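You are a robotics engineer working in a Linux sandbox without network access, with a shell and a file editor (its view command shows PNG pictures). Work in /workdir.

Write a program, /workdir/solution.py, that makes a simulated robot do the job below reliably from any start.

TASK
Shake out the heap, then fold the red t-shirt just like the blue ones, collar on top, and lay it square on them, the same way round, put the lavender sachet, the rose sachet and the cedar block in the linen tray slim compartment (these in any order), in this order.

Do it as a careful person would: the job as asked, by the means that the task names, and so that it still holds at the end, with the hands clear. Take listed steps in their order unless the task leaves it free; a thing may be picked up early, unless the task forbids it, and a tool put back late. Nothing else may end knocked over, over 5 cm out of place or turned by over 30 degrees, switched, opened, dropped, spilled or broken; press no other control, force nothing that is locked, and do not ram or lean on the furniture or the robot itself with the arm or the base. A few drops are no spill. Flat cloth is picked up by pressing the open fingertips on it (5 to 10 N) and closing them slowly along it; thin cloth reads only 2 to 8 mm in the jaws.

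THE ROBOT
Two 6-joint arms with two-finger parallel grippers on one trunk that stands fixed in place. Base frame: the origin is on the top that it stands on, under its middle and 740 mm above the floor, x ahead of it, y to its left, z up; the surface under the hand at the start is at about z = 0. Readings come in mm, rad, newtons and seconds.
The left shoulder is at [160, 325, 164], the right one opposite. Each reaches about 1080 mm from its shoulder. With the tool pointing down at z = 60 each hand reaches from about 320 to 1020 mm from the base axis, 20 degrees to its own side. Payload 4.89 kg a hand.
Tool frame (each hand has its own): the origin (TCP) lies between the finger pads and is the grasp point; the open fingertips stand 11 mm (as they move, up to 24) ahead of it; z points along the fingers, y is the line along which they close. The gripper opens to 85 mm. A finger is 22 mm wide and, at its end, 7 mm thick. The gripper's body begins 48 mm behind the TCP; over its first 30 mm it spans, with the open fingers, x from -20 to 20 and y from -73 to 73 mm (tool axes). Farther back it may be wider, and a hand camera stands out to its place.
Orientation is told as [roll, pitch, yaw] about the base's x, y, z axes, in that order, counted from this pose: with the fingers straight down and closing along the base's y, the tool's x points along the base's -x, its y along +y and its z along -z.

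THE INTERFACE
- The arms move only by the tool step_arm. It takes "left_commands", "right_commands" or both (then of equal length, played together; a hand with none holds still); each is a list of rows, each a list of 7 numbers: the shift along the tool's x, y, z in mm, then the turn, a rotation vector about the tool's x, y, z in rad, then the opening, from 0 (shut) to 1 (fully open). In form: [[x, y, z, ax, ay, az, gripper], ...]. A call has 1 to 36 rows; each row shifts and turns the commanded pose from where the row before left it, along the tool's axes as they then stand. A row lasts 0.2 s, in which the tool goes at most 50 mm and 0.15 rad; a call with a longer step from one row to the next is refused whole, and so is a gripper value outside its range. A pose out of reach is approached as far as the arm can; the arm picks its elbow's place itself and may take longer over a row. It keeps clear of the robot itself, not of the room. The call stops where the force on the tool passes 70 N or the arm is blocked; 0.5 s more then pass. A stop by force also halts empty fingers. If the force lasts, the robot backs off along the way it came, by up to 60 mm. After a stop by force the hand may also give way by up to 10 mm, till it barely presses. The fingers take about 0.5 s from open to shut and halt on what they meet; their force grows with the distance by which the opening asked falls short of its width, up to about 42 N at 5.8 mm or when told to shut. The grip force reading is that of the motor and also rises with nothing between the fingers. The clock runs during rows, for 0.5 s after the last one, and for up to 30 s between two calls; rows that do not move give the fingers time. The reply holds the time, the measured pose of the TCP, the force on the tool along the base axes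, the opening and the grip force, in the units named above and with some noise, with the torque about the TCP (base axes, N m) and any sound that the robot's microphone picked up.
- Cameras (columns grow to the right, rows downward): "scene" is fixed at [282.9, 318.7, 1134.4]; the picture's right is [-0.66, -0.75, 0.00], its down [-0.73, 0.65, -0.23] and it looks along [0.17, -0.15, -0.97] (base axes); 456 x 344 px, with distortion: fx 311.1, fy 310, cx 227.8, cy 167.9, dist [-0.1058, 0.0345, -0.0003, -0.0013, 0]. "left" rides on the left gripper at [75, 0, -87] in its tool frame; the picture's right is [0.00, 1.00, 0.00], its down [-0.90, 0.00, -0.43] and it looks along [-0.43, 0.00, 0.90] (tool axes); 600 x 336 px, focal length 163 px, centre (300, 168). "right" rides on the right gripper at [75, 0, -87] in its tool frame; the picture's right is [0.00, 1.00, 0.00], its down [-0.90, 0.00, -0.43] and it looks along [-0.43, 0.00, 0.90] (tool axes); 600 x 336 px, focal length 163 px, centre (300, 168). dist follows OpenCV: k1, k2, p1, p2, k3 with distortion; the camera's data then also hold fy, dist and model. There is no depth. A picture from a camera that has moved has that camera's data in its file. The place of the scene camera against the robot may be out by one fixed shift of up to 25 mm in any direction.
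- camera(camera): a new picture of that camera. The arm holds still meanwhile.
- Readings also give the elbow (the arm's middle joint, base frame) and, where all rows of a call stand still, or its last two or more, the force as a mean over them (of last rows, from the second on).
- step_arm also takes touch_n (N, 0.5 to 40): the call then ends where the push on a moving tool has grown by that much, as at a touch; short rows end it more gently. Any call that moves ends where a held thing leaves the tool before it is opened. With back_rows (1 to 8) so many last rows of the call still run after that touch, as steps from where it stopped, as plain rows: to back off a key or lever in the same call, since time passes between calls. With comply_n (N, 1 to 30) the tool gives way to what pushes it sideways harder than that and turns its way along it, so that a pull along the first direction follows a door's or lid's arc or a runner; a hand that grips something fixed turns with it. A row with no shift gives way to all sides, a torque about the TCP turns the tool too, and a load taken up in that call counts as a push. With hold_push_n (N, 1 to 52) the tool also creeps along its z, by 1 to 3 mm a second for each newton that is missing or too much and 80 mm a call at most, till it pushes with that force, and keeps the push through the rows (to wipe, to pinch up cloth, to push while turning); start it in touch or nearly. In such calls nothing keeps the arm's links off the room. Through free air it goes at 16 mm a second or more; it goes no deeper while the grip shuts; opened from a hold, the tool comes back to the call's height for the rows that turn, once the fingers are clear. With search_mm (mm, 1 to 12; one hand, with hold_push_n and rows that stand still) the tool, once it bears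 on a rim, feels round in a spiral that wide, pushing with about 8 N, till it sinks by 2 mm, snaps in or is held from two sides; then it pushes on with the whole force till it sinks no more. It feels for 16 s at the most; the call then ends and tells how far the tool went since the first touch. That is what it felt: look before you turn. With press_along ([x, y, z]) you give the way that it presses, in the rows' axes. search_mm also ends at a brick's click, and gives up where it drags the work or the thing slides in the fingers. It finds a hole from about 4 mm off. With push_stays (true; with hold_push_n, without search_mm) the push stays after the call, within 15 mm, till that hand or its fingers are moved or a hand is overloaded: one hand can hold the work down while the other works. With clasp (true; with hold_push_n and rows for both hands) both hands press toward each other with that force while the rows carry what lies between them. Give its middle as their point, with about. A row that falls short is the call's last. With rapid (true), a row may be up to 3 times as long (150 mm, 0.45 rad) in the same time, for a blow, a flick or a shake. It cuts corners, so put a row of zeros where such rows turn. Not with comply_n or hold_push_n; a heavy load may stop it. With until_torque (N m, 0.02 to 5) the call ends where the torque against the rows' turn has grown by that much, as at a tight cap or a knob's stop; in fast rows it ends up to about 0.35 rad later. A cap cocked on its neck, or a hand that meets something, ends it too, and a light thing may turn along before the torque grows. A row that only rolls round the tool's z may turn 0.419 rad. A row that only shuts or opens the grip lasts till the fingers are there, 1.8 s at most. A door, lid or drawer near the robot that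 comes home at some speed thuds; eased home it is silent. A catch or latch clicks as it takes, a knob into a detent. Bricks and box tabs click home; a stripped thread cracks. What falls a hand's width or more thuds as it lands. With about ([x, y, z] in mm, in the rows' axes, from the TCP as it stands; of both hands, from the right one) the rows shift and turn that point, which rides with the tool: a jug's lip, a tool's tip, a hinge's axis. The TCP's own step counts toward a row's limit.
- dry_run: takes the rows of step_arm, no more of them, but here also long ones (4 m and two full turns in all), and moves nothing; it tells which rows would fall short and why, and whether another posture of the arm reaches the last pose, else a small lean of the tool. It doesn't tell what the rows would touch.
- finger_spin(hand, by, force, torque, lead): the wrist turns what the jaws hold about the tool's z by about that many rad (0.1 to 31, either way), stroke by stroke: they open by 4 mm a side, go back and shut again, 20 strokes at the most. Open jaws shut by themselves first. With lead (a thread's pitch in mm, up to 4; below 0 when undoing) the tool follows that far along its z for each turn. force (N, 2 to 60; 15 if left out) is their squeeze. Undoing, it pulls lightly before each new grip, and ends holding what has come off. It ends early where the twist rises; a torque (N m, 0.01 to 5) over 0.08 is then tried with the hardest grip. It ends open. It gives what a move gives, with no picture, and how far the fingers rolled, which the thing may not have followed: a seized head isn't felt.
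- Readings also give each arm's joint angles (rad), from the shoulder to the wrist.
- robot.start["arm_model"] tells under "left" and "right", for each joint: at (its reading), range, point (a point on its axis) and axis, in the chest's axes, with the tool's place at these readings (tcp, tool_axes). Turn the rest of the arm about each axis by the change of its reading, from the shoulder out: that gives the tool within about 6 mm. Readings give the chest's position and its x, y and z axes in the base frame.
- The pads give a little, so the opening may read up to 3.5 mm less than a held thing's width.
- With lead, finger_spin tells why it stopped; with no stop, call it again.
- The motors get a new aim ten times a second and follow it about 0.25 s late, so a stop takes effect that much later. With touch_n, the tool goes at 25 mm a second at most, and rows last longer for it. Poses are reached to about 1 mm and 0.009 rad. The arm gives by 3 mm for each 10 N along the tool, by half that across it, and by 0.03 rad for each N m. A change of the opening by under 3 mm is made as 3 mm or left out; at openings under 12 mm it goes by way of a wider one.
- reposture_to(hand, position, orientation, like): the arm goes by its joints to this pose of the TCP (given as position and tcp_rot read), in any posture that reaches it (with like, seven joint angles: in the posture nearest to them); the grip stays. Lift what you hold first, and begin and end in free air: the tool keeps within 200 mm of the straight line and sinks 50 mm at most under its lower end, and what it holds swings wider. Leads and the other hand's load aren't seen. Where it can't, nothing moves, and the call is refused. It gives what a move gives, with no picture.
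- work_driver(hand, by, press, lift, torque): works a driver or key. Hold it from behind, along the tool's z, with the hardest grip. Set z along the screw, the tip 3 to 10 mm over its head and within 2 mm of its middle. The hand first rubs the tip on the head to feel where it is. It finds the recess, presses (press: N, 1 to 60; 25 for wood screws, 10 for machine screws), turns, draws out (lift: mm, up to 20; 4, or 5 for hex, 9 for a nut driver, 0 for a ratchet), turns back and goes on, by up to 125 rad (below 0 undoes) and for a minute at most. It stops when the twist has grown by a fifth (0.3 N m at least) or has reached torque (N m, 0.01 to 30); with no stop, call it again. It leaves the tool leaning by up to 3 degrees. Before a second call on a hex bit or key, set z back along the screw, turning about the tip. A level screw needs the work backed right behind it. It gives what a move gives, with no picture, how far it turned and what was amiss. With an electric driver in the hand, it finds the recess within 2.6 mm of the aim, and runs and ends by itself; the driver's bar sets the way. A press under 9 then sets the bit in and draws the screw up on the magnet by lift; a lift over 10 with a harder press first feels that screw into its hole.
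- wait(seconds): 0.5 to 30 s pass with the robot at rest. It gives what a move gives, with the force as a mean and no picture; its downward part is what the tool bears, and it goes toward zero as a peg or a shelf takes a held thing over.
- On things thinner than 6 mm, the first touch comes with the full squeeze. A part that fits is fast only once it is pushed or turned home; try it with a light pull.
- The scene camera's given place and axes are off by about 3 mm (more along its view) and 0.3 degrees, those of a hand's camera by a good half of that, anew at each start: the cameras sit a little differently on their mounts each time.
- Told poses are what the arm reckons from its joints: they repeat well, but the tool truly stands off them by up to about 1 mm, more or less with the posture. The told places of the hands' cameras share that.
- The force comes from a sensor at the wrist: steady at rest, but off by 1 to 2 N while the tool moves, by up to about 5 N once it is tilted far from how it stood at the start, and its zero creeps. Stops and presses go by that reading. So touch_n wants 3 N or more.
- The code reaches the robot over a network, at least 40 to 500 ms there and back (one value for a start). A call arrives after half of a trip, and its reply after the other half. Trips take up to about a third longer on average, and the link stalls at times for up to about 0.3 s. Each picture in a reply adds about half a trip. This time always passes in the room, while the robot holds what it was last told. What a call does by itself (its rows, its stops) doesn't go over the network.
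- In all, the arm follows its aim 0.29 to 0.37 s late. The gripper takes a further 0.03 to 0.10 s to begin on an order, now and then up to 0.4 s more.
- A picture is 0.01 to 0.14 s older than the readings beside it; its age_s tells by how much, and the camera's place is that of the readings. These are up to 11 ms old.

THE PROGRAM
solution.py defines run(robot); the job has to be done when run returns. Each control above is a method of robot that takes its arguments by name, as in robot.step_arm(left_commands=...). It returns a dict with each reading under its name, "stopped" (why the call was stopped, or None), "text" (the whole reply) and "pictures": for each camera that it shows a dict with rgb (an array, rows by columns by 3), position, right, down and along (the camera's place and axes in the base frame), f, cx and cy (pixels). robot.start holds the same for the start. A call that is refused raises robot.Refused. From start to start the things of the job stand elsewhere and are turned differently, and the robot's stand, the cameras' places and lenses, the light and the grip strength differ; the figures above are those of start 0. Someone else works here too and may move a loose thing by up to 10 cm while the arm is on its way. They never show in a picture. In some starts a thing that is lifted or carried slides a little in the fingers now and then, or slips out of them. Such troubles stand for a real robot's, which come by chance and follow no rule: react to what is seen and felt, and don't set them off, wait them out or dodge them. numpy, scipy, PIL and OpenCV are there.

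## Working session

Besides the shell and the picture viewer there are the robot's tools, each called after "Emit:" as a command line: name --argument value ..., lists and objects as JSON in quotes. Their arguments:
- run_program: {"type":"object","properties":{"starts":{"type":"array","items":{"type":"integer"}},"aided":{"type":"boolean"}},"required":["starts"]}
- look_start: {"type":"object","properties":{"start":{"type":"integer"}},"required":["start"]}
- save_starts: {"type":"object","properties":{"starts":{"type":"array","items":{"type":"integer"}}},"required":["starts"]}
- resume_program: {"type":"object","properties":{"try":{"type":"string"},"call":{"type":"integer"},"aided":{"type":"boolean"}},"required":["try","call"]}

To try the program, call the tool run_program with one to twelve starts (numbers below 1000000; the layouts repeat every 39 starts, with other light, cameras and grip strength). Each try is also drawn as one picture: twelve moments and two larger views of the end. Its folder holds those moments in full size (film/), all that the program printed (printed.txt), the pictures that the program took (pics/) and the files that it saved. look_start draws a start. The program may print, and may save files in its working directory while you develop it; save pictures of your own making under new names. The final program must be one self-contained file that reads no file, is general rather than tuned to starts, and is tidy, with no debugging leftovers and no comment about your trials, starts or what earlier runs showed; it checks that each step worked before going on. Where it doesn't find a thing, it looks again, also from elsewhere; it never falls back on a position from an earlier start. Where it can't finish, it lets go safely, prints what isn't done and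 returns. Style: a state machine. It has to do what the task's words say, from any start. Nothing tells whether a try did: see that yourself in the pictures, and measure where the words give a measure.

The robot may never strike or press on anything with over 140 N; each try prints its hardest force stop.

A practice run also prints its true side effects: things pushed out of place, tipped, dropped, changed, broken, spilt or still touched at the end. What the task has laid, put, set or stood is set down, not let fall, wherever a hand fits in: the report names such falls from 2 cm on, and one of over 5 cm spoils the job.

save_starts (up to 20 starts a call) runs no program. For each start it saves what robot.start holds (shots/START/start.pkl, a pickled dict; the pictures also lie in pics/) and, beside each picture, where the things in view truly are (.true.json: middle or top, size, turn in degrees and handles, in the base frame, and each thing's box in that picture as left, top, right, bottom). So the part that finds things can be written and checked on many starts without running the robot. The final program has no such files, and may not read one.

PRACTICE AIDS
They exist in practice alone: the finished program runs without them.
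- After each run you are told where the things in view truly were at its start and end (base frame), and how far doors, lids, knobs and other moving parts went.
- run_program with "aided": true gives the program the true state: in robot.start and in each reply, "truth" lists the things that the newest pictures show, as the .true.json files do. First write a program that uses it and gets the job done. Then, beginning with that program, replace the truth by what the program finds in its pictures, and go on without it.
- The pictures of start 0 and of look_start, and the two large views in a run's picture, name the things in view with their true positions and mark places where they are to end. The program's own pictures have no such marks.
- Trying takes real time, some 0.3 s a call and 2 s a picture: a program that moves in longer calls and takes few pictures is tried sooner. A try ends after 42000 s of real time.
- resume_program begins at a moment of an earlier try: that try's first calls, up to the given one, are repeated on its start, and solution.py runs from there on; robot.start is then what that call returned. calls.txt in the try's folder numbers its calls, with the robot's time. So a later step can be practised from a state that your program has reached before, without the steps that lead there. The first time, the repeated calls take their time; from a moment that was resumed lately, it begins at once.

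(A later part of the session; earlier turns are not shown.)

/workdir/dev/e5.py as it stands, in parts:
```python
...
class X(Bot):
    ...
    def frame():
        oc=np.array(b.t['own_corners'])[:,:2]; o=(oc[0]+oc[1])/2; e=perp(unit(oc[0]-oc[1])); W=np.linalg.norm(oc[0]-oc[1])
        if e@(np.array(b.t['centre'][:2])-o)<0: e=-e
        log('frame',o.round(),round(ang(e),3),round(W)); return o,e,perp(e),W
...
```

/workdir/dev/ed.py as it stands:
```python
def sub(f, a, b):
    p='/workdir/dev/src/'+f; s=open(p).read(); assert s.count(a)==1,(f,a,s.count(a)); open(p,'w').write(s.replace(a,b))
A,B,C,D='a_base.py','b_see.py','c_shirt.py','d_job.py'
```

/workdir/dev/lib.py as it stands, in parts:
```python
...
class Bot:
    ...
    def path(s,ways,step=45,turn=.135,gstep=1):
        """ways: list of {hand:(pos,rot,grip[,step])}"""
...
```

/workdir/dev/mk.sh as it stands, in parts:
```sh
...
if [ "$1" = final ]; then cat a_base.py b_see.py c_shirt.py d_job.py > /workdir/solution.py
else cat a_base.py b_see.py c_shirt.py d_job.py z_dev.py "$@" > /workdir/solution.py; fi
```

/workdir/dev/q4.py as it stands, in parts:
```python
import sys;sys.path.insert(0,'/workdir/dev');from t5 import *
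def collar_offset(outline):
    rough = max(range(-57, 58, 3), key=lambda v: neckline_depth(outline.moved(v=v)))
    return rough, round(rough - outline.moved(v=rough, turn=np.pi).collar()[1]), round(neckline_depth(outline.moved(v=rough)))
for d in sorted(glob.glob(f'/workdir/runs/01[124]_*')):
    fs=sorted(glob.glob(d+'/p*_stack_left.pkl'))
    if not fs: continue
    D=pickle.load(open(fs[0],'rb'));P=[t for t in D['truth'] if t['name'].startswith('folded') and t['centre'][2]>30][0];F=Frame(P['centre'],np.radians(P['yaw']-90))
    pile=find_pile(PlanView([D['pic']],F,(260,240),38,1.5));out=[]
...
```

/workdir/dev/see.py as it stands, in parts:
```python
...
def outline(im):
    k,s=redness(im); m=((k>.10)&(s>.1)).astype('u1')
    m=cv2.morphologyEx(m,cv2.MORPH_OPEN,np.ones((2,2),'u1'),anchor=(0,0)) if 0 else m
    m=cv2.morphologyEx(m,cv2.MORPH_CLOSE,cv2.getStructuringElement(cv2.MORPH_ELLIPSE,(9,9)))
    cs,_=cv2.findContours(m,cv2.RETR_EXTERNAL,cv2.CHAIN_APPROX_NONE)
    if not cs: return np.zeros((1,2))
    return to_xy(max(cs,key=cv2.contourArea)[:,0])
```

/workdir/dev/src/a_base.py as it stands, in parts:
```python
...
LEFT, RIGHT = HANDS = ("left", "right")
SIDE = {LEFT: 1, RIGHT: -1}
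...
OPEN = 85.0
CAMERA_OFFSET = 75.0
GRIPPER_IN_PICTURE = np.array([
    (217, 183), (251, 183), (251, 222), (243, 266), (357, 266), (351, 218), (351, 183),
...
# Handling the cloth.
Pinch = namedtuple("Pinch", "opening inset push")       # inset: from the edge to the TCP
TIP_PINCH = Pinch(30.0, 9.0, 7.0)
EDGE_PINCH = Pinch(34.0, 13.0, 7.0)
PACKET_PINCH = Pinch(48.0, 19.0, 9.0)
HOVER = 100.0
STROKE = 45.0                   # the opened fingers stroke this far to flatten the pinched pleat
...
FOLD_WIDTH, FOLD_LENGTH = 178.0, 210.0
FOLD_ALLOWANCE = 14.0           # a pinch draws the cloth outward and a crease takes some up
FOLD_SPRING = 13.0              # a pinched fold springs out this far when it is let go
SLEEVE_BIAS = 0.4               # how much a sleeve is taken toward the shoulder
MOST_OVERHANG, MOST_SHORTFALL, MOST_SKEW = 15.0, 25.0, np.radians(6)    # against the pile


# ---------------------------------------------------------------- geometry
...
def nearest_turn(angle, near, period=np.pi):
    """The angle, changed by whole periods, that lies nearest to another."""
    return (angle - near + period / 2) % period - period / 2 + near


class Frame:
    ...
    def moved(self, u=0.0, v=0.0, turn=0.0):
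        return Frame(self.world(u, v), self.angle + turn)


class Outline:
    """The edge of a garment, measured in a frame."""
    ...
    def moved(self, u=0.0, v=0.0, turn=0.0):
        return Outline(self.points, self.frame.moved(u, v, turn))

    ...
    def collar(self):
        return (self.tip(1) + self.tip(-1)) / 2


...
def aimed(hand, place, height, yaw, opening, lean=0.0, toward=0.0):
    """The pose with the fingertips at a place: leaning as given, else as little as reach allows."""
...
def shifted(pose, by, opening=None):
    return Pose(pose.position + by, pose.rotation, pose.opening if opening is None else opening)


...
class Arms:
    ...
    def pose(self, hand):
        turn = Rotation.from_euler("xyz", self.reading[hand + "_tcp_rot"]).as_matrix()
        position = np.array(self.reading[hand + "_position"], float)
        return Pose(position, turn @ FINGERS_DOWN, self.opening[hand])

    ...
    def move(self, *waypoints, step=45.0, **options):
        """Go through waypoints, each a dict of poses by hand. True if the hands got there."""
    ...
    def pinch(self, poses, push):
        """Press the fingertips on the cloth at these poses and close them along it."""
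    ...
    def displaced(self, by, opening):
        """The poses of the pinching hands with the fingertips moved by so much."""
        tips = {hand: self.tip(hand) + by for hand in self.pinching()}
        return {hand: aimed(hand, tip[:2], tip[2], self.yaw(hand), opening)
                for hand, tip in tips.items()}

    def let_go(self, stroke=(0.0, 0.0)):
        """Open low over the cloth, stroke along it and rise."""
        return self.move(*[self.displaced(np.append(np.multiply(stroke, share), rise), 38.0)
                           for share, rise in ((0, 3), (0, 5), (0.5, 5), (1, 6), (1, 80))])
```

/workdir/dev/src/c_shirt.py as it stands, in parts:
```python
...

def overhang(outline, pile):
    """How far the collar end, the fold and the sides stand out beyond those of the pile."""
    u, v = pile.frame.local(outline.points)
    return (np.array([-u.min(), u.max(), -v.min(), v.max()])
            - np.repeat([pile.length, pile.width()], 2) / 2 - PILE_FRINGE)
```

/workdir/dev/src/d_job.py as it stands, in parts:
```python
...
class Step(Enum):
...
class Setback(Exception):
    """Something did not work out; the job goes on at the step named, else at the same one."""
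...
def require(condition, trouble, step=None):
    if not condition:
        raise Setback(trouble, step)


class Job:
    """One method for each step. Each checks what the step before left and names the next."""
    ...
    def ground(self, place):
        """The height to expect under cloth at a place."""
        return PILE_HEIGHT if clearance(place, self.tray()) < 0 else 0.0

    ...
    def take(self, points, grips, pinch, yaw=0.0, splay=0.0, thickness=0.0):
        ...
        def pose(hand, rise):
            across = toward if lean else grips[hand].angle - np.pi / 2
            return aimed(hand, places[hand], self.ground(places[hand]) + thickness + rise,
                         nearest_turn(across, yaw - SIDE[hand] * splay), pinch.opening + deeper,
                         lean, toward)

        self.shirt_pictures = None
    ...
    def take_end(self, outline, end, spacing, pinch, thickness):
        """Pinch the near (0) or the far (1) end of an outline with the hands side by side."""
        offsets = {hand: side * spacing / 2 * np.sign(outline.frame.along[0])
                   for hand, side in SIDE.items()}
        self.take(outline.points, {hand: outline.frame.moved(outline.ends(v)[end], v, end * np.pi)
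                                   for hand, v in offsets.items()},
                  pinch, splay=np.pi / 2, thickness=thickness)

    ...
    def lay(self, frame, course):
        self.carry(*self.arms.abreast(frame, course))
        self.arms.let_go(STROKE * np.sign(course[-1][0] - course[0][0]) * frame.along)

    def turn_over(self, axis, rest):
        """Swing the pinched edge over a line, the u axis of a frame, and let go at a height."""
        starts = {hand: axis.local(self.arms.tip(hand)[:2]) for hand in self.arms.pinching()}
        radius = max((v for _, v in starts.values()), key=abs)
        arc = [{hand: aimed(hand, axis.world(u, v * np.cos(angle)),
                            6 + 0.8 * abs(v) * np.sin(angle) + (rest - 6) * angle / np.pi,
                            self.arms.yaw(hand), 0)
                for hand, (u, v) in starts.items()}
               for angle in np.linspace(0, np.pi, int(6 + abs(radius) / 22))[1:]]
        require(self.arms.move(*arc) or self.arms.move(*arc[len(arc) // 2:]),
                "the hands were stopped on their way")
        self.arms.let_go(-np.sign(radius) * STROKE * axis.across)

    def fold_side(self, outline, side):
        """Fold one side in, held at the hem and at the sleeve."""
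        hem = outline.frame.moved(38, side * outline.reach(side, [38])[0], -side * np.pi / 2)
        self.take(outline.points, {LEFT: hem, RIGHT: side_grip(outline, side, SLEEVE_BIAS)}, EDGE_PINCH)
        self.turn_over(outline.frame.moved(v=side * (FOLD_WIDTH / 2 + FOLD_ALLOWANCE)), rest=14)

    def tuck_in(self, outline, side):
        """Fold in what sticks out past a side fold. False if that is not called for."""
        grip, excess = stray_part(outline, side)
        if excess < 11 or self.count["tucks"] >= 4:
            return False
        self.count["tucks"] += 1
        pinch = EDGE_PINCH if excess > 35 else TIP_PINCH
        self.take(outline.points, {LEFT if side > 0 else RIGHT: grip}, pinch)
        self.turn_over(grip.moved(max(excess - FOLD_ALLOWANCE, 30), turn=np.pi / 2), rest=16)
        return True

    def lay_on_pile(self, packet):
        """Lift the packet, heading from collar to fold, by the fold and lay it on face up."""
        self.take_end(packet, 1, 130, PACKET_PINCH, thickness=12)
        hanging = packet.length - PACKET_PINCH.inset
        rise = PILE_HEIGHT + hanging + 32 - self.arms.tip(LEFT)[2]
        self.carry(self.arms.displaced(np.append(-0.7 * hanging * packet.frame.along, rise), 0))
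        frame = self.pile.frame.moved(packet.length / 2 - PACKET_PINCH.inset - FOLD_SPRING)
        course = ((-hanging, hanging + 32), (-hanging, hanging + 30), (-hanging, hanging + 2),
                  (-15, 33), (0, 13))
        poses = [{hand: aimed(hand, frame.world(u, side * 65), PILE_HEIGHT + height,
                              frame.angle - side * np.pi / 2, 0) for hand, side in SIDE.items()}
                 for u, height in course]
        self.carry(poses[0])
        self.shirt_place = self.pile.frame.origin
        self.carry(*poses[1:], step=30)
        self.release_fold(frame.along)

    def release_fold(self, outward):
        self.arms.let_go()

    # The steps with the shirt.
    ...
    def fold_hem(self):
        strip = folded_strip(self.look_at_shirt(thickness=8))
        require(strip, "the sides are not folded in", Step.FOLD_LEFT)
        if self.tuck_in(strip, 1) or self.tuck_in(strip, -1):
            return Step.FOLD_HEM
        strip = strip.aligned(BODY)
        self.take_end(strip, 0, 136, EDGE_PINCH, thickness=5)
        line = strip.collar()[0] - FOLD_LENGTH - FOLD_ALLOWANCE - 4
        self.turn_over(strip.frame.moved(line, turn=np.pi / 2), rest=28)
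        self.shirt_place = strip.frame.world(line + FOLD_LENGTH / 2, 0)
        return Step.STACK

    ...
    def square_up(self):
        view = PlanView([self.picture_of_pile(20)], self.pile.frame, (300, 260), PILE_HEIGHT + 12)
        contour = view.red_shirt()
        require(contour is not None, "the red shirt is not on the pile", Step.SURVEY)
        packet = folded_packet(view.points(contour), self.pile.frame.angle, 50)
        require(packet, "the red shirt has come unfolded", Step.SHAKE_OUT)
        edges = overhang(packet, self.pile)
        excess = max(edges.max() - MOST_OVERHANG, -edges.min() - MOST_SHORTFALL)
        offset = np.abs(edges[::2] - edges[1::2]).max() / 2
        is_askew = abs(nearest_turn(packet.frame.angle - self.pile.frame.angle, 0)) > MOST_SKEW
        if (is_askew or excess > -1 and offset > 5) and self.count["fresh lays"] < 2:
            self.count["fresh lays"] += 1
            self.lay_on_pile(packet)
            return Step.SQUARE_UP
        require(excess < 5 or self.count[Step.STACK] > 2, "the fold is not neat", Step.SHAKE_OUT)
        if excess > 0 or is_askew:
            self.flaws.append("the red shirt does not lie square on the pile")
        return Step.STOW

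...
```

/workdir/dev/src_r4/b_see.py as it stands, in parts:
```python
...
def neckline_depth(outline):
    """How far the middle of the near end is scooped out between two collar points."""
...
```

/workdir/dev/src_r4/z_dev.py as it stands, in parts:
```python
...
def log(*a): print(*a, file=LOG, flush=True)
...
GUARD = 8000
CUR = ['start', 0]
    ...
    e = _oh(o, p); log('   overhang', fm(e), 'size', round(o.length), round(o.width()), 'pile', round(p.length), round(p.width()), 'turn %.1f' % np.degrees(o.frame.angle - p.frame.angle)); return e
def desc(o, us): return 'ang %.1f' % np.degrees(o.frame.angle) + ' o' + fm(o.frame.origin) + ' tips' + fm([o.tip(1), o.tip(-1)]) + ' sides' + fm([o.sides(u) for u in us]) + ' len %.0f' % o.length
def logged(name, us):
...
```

```bash
cd /workdir; cat dev/stages.py; cat dev/t5.py | head -30; python3 dev/q1.py 014; ls runs/014_start111 | head -80; python3 dev/stages.py 014 111,110,109,108 330 4 stack square_up fold_hem
```

```text
import sys,cv2,numpy as np,os,glob
# usage: stages.py run 'starts' tile_px [max columns] [skip names]
run=sys.argv[1]; sts=sys.argv[2].split(','); px=int(sys.argv[3]); nc=int(sys.argv[4]) if len(sys.argv)>4 else 8
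only=sys.argv[5].split(',') if len(sys.argv)>5 else None
rows=[]
for s in sts:
    fs=sorted(glob.glob(f'/workdir/runs/{run}_start{s}/v*.png'),key=lambda f:int(os.path.basename(f)[1:].split('_')[0]))
    if only: fs=[f for f in fs if any(o in os.path.basename(f) for o in only)]
    else: fs=fs[1:]
    row=[]
    for f in fs[:nc]:
        t=cv2.resize(cv2.imread(f),(px,px),interpolation=cv2.INTER_AREA); cv2.putText(t,f'{s} {os.path.basename(f)[1:-4]}',(3,12),0,.42,(255,255,255),1); row.append(t)
    if only: rows+=row
    else: rows+=row+[np.zeros((px,px,3),'u1')]*(nc-len(row))
n=1920//px if only else nc
rows+=[np.zeros((px,px,3),'u1')]*(-len(rows)%n)
cv2.imwrite('/workdir/dev/v.png',np.vstack([np.hstack(rows[i:i+n]) for i in range(0,len(rows),n)]))
import sys,glob,pickle,numpy as np,os,re
G={};exec(''.join(open('/workdir/dev/src/'+f).read() for f in('a_base.py','b_see.py','c_shirt.py')),G);globals().update(G)
def looks(d):
    for v in sorted(glob.glob(d+'/v*.png'),key=lambda f:int(os.path.basename(f)[1:].split('_')[0])):
        n,k=re.match(r'v(\d+)_(.*)\.png',os.path.basename(v)).groups();n=int(n)
        if k=='square_up':continue
        ps=[pickle.load(open(glob.glob(f'{d}/p{i:02d}_*')[0],'rb'))['pic'] for i in(n-1,n)]
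        c=np.mean([p['position'][:2] for p in ps],0);view=PlanView(ps,Frame(c),(450,450),6);ct=view.red_shirt()
        yield n,k,Shirt(view.points(ct),view.print_area(ct))
if __name__=='__main__':
  for d in sorted(glob.glob(f'/workdir/runs/{sys.argv[1]}_*')):
    out=[]
    for n,k,s in looks(d):
        h=open_hem(s);f=flat_shirt(s);hf=half_folded(s);st=folded_strip(s);t=f'{k[:7]}:'
        if h:t+='H%.0f'%np.degrees(h.frame.angle)
        if f:t+='F'
        if hf:t+='R%.1f/c%.0f/x%.0f'%(np.degrees(hf.frame.angle),np.median(hf.reach(-1,BODY)),stray_part(hf,-1)[1])
        if st:t+='S%.1f/x%.0f,%.0f'%(np.degrees(st.frame.angle),stray_part(st,1)[1],stray_part(st,-1)[1])
        if k=='shake_out':
            e=farthest_pair(s.points);t+='o%.0f'%np.abs(Frame(e[0],bearing(e[1]-e[0])).local(s.points)[1]).max()
        if k=='fold_right' and f:t+=str([np.round(f.frame.local(side_grip(f,sd,.4).origin)).astype(int).tolist() for sd in(-1,1)]).replace(' ','')
        out.append(t)
    print(d[-2:],*out)
102 pile [548. 363.] 14 neck/hem v: pinch,lift,carry,lay,rel 4/3 11/5 9/4 11/2 9/1 | final neck uv -113 14 hem w 142 [('7.6', '20.3'), ('7.1', '11.6')]
103 pile [443. 218.] -3 neck/hem v: pinch,lift,carry,lay,rel 8/-6 11/2 12/6 15/5 15/4 | final neck uv -90 15 hem w 118 [('7.6', '20.3'), ('8.0', '19.8')]
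104 pile [458. 310.] -5 neck/hem v: pinch,lift,carry,lay,rel 0/-8 -4/-12 0/-9 -9/-22 -9/-20 | final neck uv -92 -10 hem w 82 [('8.0', '15.5'), ('8.0', '24.1')]
105 pile [521. 274.] 2 neck/hem v: pinch,lift,carry,lay,rel 14/10 -1/0 0/1 -11/0 -9/2 | final neck uv -101 -12 hem w 151 [('7.2', '17.2'), ('7.5', '29.7')]
106 pile [537. 210.] 3 neck/hem v: pinch,lift,carry,lay,rel 3/8 2/-10 1/-8 8/-7 7/-8 | final neck uv -85 9 hem w 78 [('7.2', '21.6'), ('8.0', '15.6')]
107 pile [562. 271.] 2 neck/hem v: pinch,lift,carry,lay,rel 9/3 14/-2 12/-3 15/-6 15/-5 | final neck uv -110 19 hem w 135 [('8.1', '20.2'), ('7.6', '19.6')]
108 pile [373. 251.] -4 neck/hem v: pinch,lift,carry,lay,rel 0/-11 7/-3 6/-1 5/-5 8/-3 | final neck uv -104 6 hem w 140 [('8.2', '13.3'), ('8.2', '18.4')]
109 pile [502. 425.] -15 neck/hem v: pinch,lift,carry,lay,rel 3/-2 0/-8 2/-3 -1/-6 -2/-7 | final neck uv -98 -1 hem w 85 [('7.2', '30.2'), ('7.9', '19.8')]
110 pile [483. 195.] 4 neck/hem v: pinch,lift,carry,lay,rel 7/-15 1/-9 -1/-9 -1/-8 -2/-8 | final neck uv -110 -3 hem w 98 [('7.5', '15.9'), ('7.2', '34.0')]
111 pile [588. 455.] -8 neck/hem v: pinch,lift,carry,lay,rel 15/0 36/3 39/6 49/14 49/15 | final neck uv -109 45 hem w 103 [('9.0', '36.3'), ('6.2', '20.6')]
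114 pile [423. 245.] -15 neck/hem v: pinch,lift,carry,lay,rel 0/1 3/5 6/9 4/8 5/9 | final neck uv -103 1 hem w 132 [('7.9', '16.8'), ('8.4', '16.0')]
129 pile [438. 314.] 3 neck/hem v: pinch,lift,carry,lay,rel -3/-6 4/7 6/9 7/9 4/6 | final neck uv -101 7 hem w 136 [('7.1', '20.0'), ('8.2', '14.3')]
calls.txt
film
film.png
log.txt
p01_survey_left.pkl
p02_survey_right.pkl
p03_shake_out_left.pkl
p04_shake_out_right.pkl
p05_shake_out_left.pkl
p06_shake_out_right.pkl
p07_spread_left.pkl
p08_spread_right.pkl
p09_spread_left.pkl
p10_spread_right.pkl
p11_fold_right_left.pkl
p12_fold_right_right.pkl
p13_fold_right_left.pkl
p14_fold_right_right.pkl
p15_fold_left_left.pkl
p16_fold_left_right.pkl
p17_fold_left_left.pkl
p18_fold_left_right.pkl
p19_fold_hem_left.pkl
p20_fold_hem_right.pkl
p21_fold_hem_left.pkl
p22_fold_hem_right.pkl
p23_stack_left.pkl
p24_stack_left.pkl
p25_stack_right.pkl
p26_stack_left.pkl
p27_stack_right.pkl
p28_square_up_left.pkl
p29_stow_left.pkl
p30_stow_left.pkl
p31_stow_left.pkl
p32_stow_left.pkl
p33_stow_left.pkl
p34_stow_left.pkl
p35_stow_left.pkl
p36_stow_left.pkl
p37_stow_left.pkl
p38_stow_left.pkl
p39_stow_left.pkl
p40_stow_left.pkl
p41_stow_left.pkl
pics
printed.txt
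solution.py
v04_shake_out.png
v08_spread.png
v12_fold_right.png
v16_fold_left.png
v20_fold_hem.png
v25_stack.png
v28_square_up.png
```

```bash
cd /workdir; python3 dev/stages.py 014 111,110,109,107 320 4 fold_hem,stack,square_up; cat dev/m6.py; sed -n 1,200p dev/mock.py | head -80
```

```text
import sys;sys.path.insert(0,'/workdir/dev');from mock import *
half=np.array([(0,160),(260,160),(250,200),(330,205),(375,150),(398,90),(418,50),(403,0)],float);flat=np.vstack([half,half[::-1]*[1,-1]])
rect=lambda a,b,c,d:np.array([(a,c),(b,c),(b,d),(a,d)],float)
RED=(170,70,70)
for st in map(int,sys.argv[1:]):
    G=load(st);F=G['Frame'];CUR=G['CUR']
    def scene(m):
        m.relay=open('log.txt').read().count('== square_up')<2
        T=m.T;t=T[0];k=CUR[0];pile=[q for q in T if q['name']=='folded blue t-shirt' and q['centre'][2]>30]
        P=F(pile[0]['centre'],np.radians(pile[0]['yaw']-90)) if pile else F((424,268),-.1)
        out=[(P.world(*np.array([(-110,-91),(-110,-45),(-99,-20),(-99,20),(-110,45),(-110,91),(110,91),(110,-91)]).T),38,(60,90,150))]
        yc=min(-140,P.world(np.array([-150,215]),-130)[:,1].min()-280);o=np.array([345,yc])
        oc=np.array(t['own_corners'])[2:,:2];Hh=F(oc.mean(0),G['bearing'](oc[1]-oc[0]))
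        if k in('survey','shake_out'): p=Hh.world(*np.array([(-122,0),(-80,-70),(50,-85),(122,0),(90,50),(-70,60)]).T)
        elif k=='spread': p=rect(175,430,-156,156)+o
        elif k=='fold_right': p=flat+o
        elif k=='fold_left': p=np.vstack([half,[(418,-50),(398,-91),(0,-91)]])+o
        elif k=='fold_hem': p=np.array([(0,91),(398,91),(418,50),(403,0),(418,-50),(398,-91),(0,-91)])+o
        elif k=='stack': p=rect(195,407,-91,91)+o
        else: return out+[(P.world(*rect(-111+25*(m.relay),111+25*(m.relay),-91,91).T),60,RED)],T
        return out+[(p,5,RED)],T
    m=Mock(st,scene);G['Job'].stow=lambda s:G['Step'].DONE;G['run'](m)
    Po=G['Pose'];sp=lambda q:G['reach_to_spare'](q[0],Po(q[1],q[2],0))
    w=min(m.trace,key=sp);lo=min(m.trace,key=lambda q:q[1][2]);txt=open('log.txt').read()
    print(st,round(m.t),round(sp(w)),w[0],w[1].round(),round(w[3]),'lowest',lo[1].round(),[l for l in txt.split('\n') if '!!' in l or 'None' in l])
import sys,os,pickle,json,numpy as np,cv2,tempfile
from scipy.spatial.transform import Rotation as Rot
DOWN=np.diag([-1.,1.,-1.])
class Mock:
    class Refused(Exception): pass
    def __init__(s,start,scene):
        s.start=pickle.load(open(f'/workdir/shots/{start}/start.pkl','rb')); s.scene=scene
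        s.T=json.load(open(f'/workdir/shots/{start}/pics/000_scene.true.json'))['things']; s.start['truth']=s.T
        s.p={h:np.array(s.start[h+'_position']) for h in('left','right')}; s.R={h:DOWN.copy() for h in s.p}; s.g={h:1 for h in s.p}; s.t=0; s.ncam=0; s.trace=[]
    def reply(s,**k):
        d=dict(stopped=None,text='',time=s.t,pictures={},truth=s.scene(s)[1],**k)
        for h in s.p: d.update({h+'_position':s.p[h].tolist(),h+'_tcp_rot':Rot.from_matrix(s.R[h]@DOWN).as_euler('xyz').tolist(),h+'_force':[0,0,0],h+'_grip_width':max(3,s.g[h]*85),h+'_grasp_force':0})
        return d
    def step_arm(s,left_commands=None,right_commands=None,rapid=False,touch_n=None,**k):
        if left_commands and right_commands: assert len(left_commands)==len(right_commands)
        for h,rows in(('left',left_commands),('right',right_commands)):
            if not rows: continue
            assert 1<=len(rows)<=36; json.dumps(rows)
            for r in rows:
                assert np.linalg.norm(r[:3])<=(150 if rapid else 50) and np.linalg.norm(r[3:6])<=(.45 if rapid else .15) and 0<=r[6]<=1,r
                if touch_n and s.p['left'][1]-s.p['right'][1]>420: break
                s.p[h]=s.p[h]+s.R[h]@r[:3]; s.R[h]=s.R[h]@Rot.from_rotvec(r[3:6]).as_matrix(); s.g[h]=r[6]; s.trace.append((h,s.p[h],s.R[h],s.t))
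        s.t+=.8+.2*len(left_commands or right_commands); return s.reply()
    def wait(s,seconds): s.t+=seconds; return s.reply()
    def camera(s,camera):
        if camera=='scene': return dict(s.reply(),pictures=s.start['pictures'])
        s.ncam+=1; R=s.R[camera]; pos=s.p[camera]+R@[75,0,-87]; r,d,a=R@[0,1,0],R@[-.903,0,-.4298],R@[-.4298,0,.903]
        im=np.full((336,600,3),(190,140,80),'u1')
        for poly,z,col in s.scene(s)[0]:
            q=np.c_[poly,np.full(len(poly),z)]-pos; uv=np.c_[q@r/(q@a)*163+299.5,q@d/(q@a)*163+167.5]
            if (q@a).min()>10: cv2.fillPoly(im,[np.round(uv*16).astype('i4')],col,shift=4)
        return dict(s.reply(),pictures={camera:dict(rgb=im,position=pos,right=r,down=d,along=a,f=163.,cx=300.,cy=168.)})
def load(start):
    d=f'/tmp/mock_start{start}'; os.makedirs(d,exist_ok=True); os.chdir(d); G={}; exec(open('/workdir/solution.py').read(),G); return G
```

View /workdir/dev/v.png

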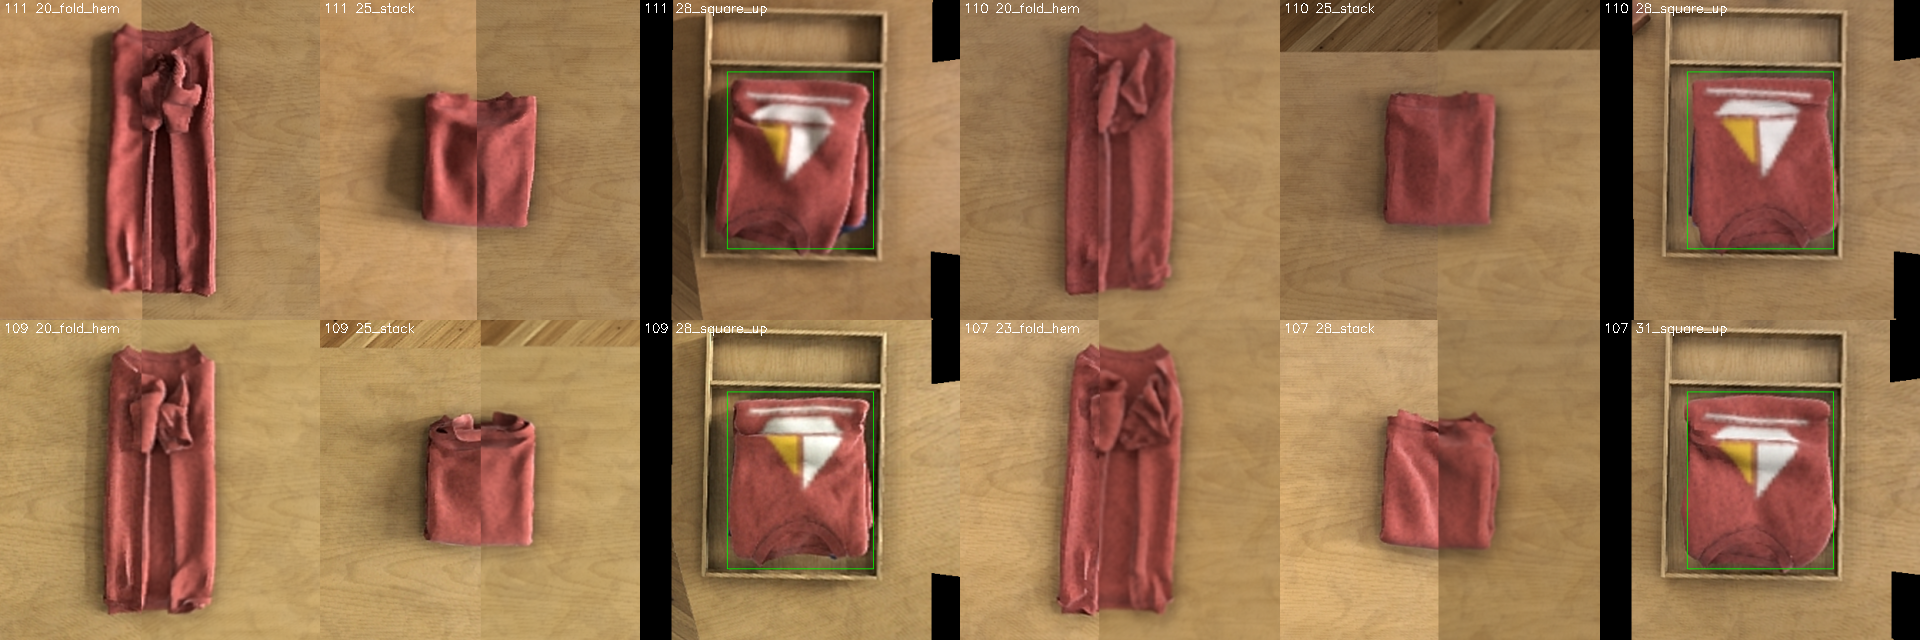

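```bash
cd /workdir; for d in runs/014_start*; do awk '/== stack/{f=1} /== square_up/{f=0} f&&/hold_push/{print FILENAME, $0}' $d/log.txt | cut -c1-170; done; sed -n '/== stack/,/== stow/p' runs/014_start111/log.txt | cut -c1-200
```

```text
runs/014_start102/log.txt   t155.1 R3620 n7 hold_push_n l[560,-72,9] F[-1,-2,9] w7.6 g19.9 r[561,-201,8] F[0,-1,9] w7.6 g11.7  
runs/014_start103/log.txt   t140.4 R3241 n7 hold_push_n l[570,-152,9] F[1,-1,8] w8.0 g21.9 r[558,-281,8] F[0,0,9] w8.4 g20.4  
runs/014_start104/log.txt   t175.3 R4228 n7 hold_push_n l[572,-75,8] F[1,-1,10] w8.5 g15.6 r[570,-204,9] F[0,1,9] w8.5 g24.6  
runs/014_start105/log.txt   t180.5 R4141 n7 hold_push_n l[562,-95,8] F[1,-1,10] w8.1 g20.0 r[554,-224,8] F[0,1,11] w9.3 g32.6  
runs/014_start106/log.txt   t162.3 R3912 n7 hold_push_n l[575,-141,7] F[0,1,9] w7.6 g21.7 r[568,-270,8] F[0,0,9] w8.4 g16.7  
runs/014_start107/log.txt   t165.8 R3679 n7 hold_push_n l[553,-92,9] F[1,-1,8] w8.4 g21.6 r[546,-221,8] F[0,2,8] w8.4 g21.3  
runs/014_start108/log.txt   t178.0 R3687 n7 hold_push_n l[564,-111,9] F[1,-1,9] w8.2 g12.5 r[571,-240,8] F[1,0,9] w8.5 g19.6  
runs/014_start109/log.txt   t155.1 R3632 n7 hold_push_n l[568,-79,7] F[1,-2,10] w7.6 g31.0 r[564,-209,8] F[2,0,9] w8.3 g21.5  
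runs/014_start110/log.txt   t160.9 R4021 n7 hold_push_n l[555,-175,8] F[1,-1,9] w8.0 g16.6 r[555,-303,9] F[2,0,8] w7.5 g35.8  
runs/014_start111/log.txt   t145.0 R3378 n7 hold_push_n l[564,-77,8] F[0,-2,9] w9.0 g37.0 r[557,-205,7] F[-1,2,7] w6.6 g21.7  
runs/014_start114/log.txt   t146.9 R3403 n7 hold_push_n l[568,-157,7] F[0,1,10] w7.9 g16.8 r[564,-285,8] F[0,0,10] w8.4 g16.2  
runs/014_start129/log.txt   t138.8 R3154 n7 hold_push_n l[570,-80,9] F[2,0,8] w7.1 g20.4 r[569,-208,9] F[2,0,9] w8.8 g17.3  
== stack
  t130.0 R2827 n13  l[588,413,291] F[0,0,0] w85.0 g0.1 r[500,-248,290] F[1,0,-1] w85.0 g0.0  
       oc[[746,-182,6],[750,-116,3],[643,-113,18],[655,-190,9]] n[743,-134,3] 0.26 z40.0
   pic 23 left 
  t133.1 R2835 n10  l[621,-32,240] F[0,0,0] w85.0 g0.0 r[620,-252,240] F[0,1,0] w85.0 g0.0  
       oc[[746,-182,6],[750,-116,3],[643,-113,18],[655,-190,9]] n[743,-134,3] 0.26 z40.0
   pic 24 left 
   pic 25 right 
   folded_packet ang 177.0 o[644,-146] tips[[106,46],[107,-44]] sides[[-93,89],[-94,91],[-90,92],[-89,87],[-87,85]] len 215
  t134.9 R2841 n4  l[562,-76,112] F[0,0,0] w48.4 g0.0 r[556,-205,112] F[0,1,0] w48.4 g0.0  
       oc[[746,-182,6],[750,-116,3],[643,-113,18],[655,-190,9]] n[743,-134,3] 0.26 z40.0
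   pic 26 left 
   differs 0.01 seen 1.00
   pic 27 right 
   differs 0.02 seen 1.00
  t136.5 R2858 n3  l[563,-76,21] F[0,0,0] w48.4 g0.0 r[556,-206,21] F[0,1,0] w48.4 g0.1  
       oc[[746,-182,6],[750,-116,3],[643,-113,18],[655,-190,9]] n[743,-134,3] 0.26 z39.0
  t145.0 R3378 n7 hold_push_n l[564,-77,8] F[0,-2,9] w9.0 g37.0 r[557,-205,7] F[-1,2,7] w6.6 g21.7  
       oc[[732,-187,6],[737,-114,5],[633,-112,17],[646,-190,12]] n[735,-135,2] 0.23 z36.0
  t147.1 R3476 n7  l[703,-84,270] F[0,-1,-1] w8.6 g36.2 r[693,-214,272] F[0,0,0] w6.6 g21.3  
       oc[[705,-194,91],[711,-99,92],[706,-114,189],[695,-187,142]] n[690,-112,74] 0.08 z295.0
  t150.8 R3629 n15  l[477,534,277] F[-1,-2,0] w8.6 g36.5 r[457,406,276] F[1,2,-1] w6.2 g20.5  
       oc[[467,431,99],[485,519,100],[477,504,196],[459,437,146]] n[451,512,81] 0.08 z301.0
  t153.9 R3775 n12  l[670,506,62] F[-3,-2,5] w9.0 g36.3 r[653,378,63] F[-1,3,2] w6.2 g20.6  
       oc[[502,426,53],[517,528,53],[586,491,57],[547,426,73]] n[486,515,49] 0.25 z88.0
  t155.8 R3846 n5  l[689,503,140] F[-1,0,0] w30.0 g0.1 r[672,375,141] F[1,1,0] w29.6 g0.0  
       oc[[501,426,53],[516,528,52],[587,491,58],[545,427,73]] n[486,515,49] 0.27 z86.0
== square_up
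  t159.5 R3856 n15  l[583,414,309] F[0,0,0] w85.0 g0.0 r[497,-249,290] F[1,0,-1] w85.0 g0.1  
       oc[[501,426,53],[516,528,52],[587,491,58],[545,427,73]] n[486,515,49] 0.27 z86.0
   pic 28 left 
   folded_packet ang 346.9 o[584,458] tips[[110,35],[114,-51]] sides[[-62,93],[-99,98],[-98,95],[-87,86],[-90,91]] len 228
   overhang [4,-8,-5,11] size 228 196 pile 218 187 turn -4.9
== stow
```

```bash
cd /workdir; rm -rf dev/src_r5; cp -r dev/src dev/src_r5; cat > /tmp/e.py <<'EOF'
import sys; sys.path.insert(0,'/workdir/dev')
from ed import *
sub(A,'CAMERA_OFFSET = 75.0\n','')
sub(A,'''FOLD_SPRING = 13.0              # a pinched fold springs out this far when it is let go
''','''FOLD_SPRING = 17.0              # a pinched fold springs out this far when it is let go
FOLD_FLARE = {1: 0.04, -1: 0.02}    # the left and the right crease draw in toward the hem
PACKET_LEAN = 0.0               # puts the outer finger below the bulge of the fold
''')
sub(A,'''MOST_OVERHANG, MOST_SHORTFALL, MOST_SKEW = 15.0, 25.0, np.radians(6)    # against the pile
''','''MOST_OVERHANG, MOST_SHORTFALL, MOST_SKEW = 15.0, 25.0, np.radians(6)    # against the pile
MOST_COLLAR_OFFSET = 20.0
''')
sub(A,'''    def let_go(self, stroke=(0.0, 0.0)):
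        """Open low over the cloth, stroke along it and rise."""
        return self.move(*[self.displaced(np.append(np.multiply(stroke, share), rise), 38.0)
                           for share, rise in ((0, 3), (0, 5), (0.5, 5), (1, 6), (1, 80))])''',
'''    def stroke_off(self, stroke):
        """Open low over the cloth, stroke along it and rise."""
        self.move(*[self.displaced(np.append(share * stroke, rise), 38.0)
                    for share, rise in ((0, 3), (0, 5), (0.5, 5), (1, 6), (1, 80))])

    def lift_off(self):
        """Open just enough to leave the cloth where it is, and rise."""
        self.move(*[self.displaced([0, 0, rise], opening)
                    for rise, opening in ((0, 14.0), (10, 20.0), (80, 30.0))])''')
sub(D,'self.arms.let_go(STROKE * np.sign','self.arms.stroke_off(STROKE * np.sign')
sub(D,'self.arms.let_go(-np.sign','self.arms.stroke_off(-np.sign')
sub(D,'''        self.release_fold(frame.along)

    def release_fold(self, outward):
        self.arms.let_go()
''','''        self.arms.lift_off()
''')
sub(D,'''        self.turn_over(outline.frame.moved(v=side * (FOLD_WIDTH / 2 + FOLD_ALLOWANCE)), rest=14)
''','''        crease = outline.frame.moved(180, side * (FOLD_WIDTH / 2 + FOLD_ALLOWANCE), side * FOLD_FLARE[side])
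        self.turn_over(crease, rest=14)
''')
sub(D,'if excess < 11 or','if excess < 13 or')
sub(D,'self.take_end(strip, 0, 136,','self.take_end(strip, 0, 128,')
# lean of a pinch
sub(A,'''Pinch = namedtuple("Pinch", "opening inset push")       # inset: from the edge to the TCP
TIP_PINCH = Pinch(30.0, 9.0, 7.0)
EDGE_PINCH = Pinch(34.0, 13.0, 7.0)
PACKET_PINCH = Pinch(48.0, 19.0, 9.0)
''','''Pinch = namedtuple("Pinch", "opening inset push lean")  # inset: from the edge to the TCP
TIP_PINCH = Pinch(30.0, 9.0, 7.0, 0.0)
EDGE_PINCH = Pinch(34.0, 13.0, 7.0, 0.0)
PACKET_PINCH = Pinch(48.0, 19.0, 9.0, 0.15)             # the lean lowers the outer finger
''')
sub(A,'''PACKET_LEAN = 0.0               # puts the outer finger below the bulge of the fold
''','')
sub(D,'''            across = toward if lean else grips[hand].angle - np.pi / 2
            return aimed(hand, places[hand], self.ground(places[hand]) + thickness + rise,
                         nearest_turn(across, yaw - SIDE[hand] * splay), pinch.opening + deeper,
                         lean, toward)
''','''            ground, inward = self.ground(places[hand]), grips[hand].angle
            across = toward if lean else inward - np.pi / 2
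            tilt = (lean, toward) if lean or ground else (pinch.lean, inward)
            return aimed(hand, places[hand], ground + thickness + rise,
                         nearest_turn(across, yaw - SIDE[hand] * splay), pinch.opening + deeper, *tilt)
''')
sub(C,'''def overhang(outline, pile):''','''def collar_offset(outline):
    """How far the neckline at the near end lies to the left of the frame's middle line."""
    rough = max(range(-57, 58, 3), key=lambda v: neckline_depth(outline.moved(v=v)))
    return rough - outline.moved(v=rough, turn=np.pi).collar()[1]


def overhang(outline, pile):''')
sub(D,'''        require(excess < 5 or self.count[Step.STACK] > 2,''','''        excess = max(excess, abs(collar_offset(Outline(packet.points, self.pile.frame))) - MOST_COLLAR_OFFSET)
        require(excess < 5 or self.count[Step.STACK] > 2,''')
sub('z_dev.py','def desc(o, us):','''_co = collar_offset
def collar_offset(o):
    e = _co(o); log('   collar offset', round(e)); return e
def desc(o, us):''')
EOF
python3 /tmp/e.py; grep -n "let_go" dev/src/[a-dz]_*.py
cat > dev/src/x_r6.py <<'EOF'
VAR = {
 112: dict(lean=.15), 113: dict(), 115: dict(lean=.15), 116: dict(),
 120: dict(lean=.15, redo=1), 123: dict(lean=.15), 150: dict(redo=1), 122: dict(lean=.15, redo=1),
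 117: dict(lean=.15, drop=('shake_out', 0, [RIGHT])), 118: dict(lean=.15, drop=('spread', 0, [LEFT])),
 119: dict(drop=('stack', 0, [LEFT])), 121: dict(drop=('stack', 1, HANDS)),
}.get(SID, dict(lean=.15))
log(VAR); PACKET_PINCH = PACKET_PINCH._replace(lean=VAR.get('lean', 0)); GUARD = 10500
def open_hands(arms, hands):
    VAR.pop('drop'); log('   FORCED SLIP', hands)
    for by, o in ((0, 30), ([0, 0, 40], 30), (0, 0)): arms.move({h: shifted(arms.pose(h), by, o) for h in hands})
_carry = Job.carry; NC = Counter()
def carry(self, *w, **o):
    _carry(self, *w, **o); NC[CUR[0]] += 1
    if VAR.get('drop', (0, 0))[:2] == (CUR[0], NC[CUR[0]] - 1):
        open_hands(self.arms, VAR['drop'][2]); raise Setback('forced slip')
Job.carry = carry
_co2 = collar_offset
def collar_offset(o):
    e = _co2(o); return 50 if VAR.pop('redo', 0) else e
EOF
dev/mk.sh x_r6.py; cat dev/m7.py; ls shots | tr '\n' ' '; python3 dev/m6.py 3 6 33 34 35 37 38
```

```text
import sys;sys.path.insert(0,'/workdir/dev');from mock import *
half=np.array([(0,160),(260,160),(250,200),(330,205),(375,150),(398,90),(418,50),(403,0)],float);flat=np.vstack([half,half[::-1]*[1,-1]])
rect=lambda a,b,c,d:np.array([(a,c),(b,c),(b,d),(a,d)],float)
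for st,ly in((8,-215),):
    G=load(st);F=G['Frame'];shape=[None]
    m=Mock(st,lambda m:([(shape[0],5,(170,70,70))],m.T));j=G['Job'](m);j.lane=F((360,ly));j.shirt_place=np.array([570,ly]);j.pile=G['Outline'](rect(-9,9,-9,9),F((450,ly+450)))
    def rep(name,f):
        n=len(m.trace);r=f();T=m.trace[n:];sp=lambda q:G['reach_to_spare'](q[0],G['Pose'](q[1],q[2],0));w=min(T,key=sp)
        def j6(q):
            d=(q[1]-242*q[2][:,2]-G['SHOULDER_AXIS'][q[0]])[:2];th=np.arctan2(d[1],d[0])+G['SIDE'][q[0]]*np.arcsin(134/np.hypot(*d));return abs(G['nearest_turn'](np.arctan2(q[2][1,1],q[2][0,1])-np.pi/2-th,0,2*np.pi))
        print(ly,name,r,'spare',round(sp(w)),w[0],w[1].round(),'j6 %.0f'%np.degrees(max(map(j6,T))),(lambda q:(q[0],q[1].round(),round(np.degrees(np.arctan2(q[2][1,1],q[2][0,1]))-90)))(max(T,key=j6)))
    shape[0]=flat+(345,ly);rep('turn',j.turn_face_down)
    shape[0]=rect(310,630,-60,230)+(0,ly);rep('spread',j.spread)
    shape[0]=rect(450,770,-160,160)[[0,1,2,3]]+(0,ly);rep('spread0',j.spread)
    for k in(0,1):
        shape[0]=np.array([(770,260),(775,-260),(470,-60),(500,80)])+(0,ly);j.count[G['Step'].SHAKE_OUT]=k;rep('tri%d'%k,j.shake_out)
    shape[0]=np.array([(330,90),(560,170),(800,110),(560,40)])+(0,ly);rep('ropeL',j.shake_out)
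    shape[0]=np.array([(330,-90),(560,-170),(800,-110),(560,-40)])+(0,ly);rep('ropeR',j.shake_out)
    for who in (('left',),('right',),('left','right')):
        def drag():
            j.arms.move({h:G['aimed'](h,(360,ly+240*s),476,0,0) for h,s in G['SIDE'].items()});j.arms.holds_anything=lambda h:h in who;j.free_hands();return [j.arms.tip(h).round().tolist() for h in ('left','right')]
        rep('drag'+str(who),drag)
    for sd in(1,-1):
        shape[0]=np.array([(410,-95*sd),(560,60*sd),(771,102*sd),(620,-60*sd)])+(0,ly)
        for k in(0,1): j.count[G['Step'].SHAKE_OUT]=k;rep('aslant%d'%sd,j.shake_out)
    P=j.pile.frame;shape[0]=P.world(*rect(-110,110,-95,95).T);j.shirt_place=P.origin;m.scene=lambda m:([(shape[0],54,(170,70,70))],m.T);rep('pile',j.shake_out)
0 1 10 11 12 13 14 15 16 17 18 19 2 20 21 22 23 24 25 26 27 28 29 3 30 31 32 33 34 35 36 37 38 39 4 5 6 7 8 9 Setback (square the shirt with the pile): the fold is not neat.
Setback (square the shirt with the pile): the fold is not neat.
3 422 8 right [483. 475.  83.] 414 lowest [383. 211.  29.] ['!! setback the fold is not neat', '!! setback the fold is not neat']
Setback (square the shirt with the pile): the fold is not neat.
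Setback (square the shirt with the pile): the fold is not neat.
6 396 8 right [595. 203. 331.] 270 lowest [ 760. -350.   32.] ['!! setback the fold is not neat', '!! setback the fold is not neat']
Setback (square the shirt with the pile): the fold is not neat.
Setback (square the shirt with the pile): the fold is not neat.
Not done: the red shirt does not lie square on the pile.
33 408 8 right [628. 376. 104.] 118 lowest [ 533. -272.   32.] ['!! setback the fold is not neat', '!! setback the fold is not neat']
Setback (square the shirt with the pile): the fold is not neat.
Setback (shake out the heap): the shirt has been moved.
34 279 11 left [ 692. -164.  295.] 111 lowest [ 760. -440.   32.] ['!! setback the fold is not neat', '!! setback the shirt has been moved']
Setback (square the shirt with the pile): the fold is not neat.
35 276 11 right [559. 311. 181.] 126 lowest [ 760. -350.   32.] ['!! setback the fold is not neat']
37 148 8 right [424. 329. 309.] 138 lowest [ 760. -350.   32.] []
Setback (square the shirt with the pile): the fold is not neat.
38 273 8 right [585. 337.  94.] 120 lowest [ 760. -350.   32.] ['!! setback the fold is not neat']
```

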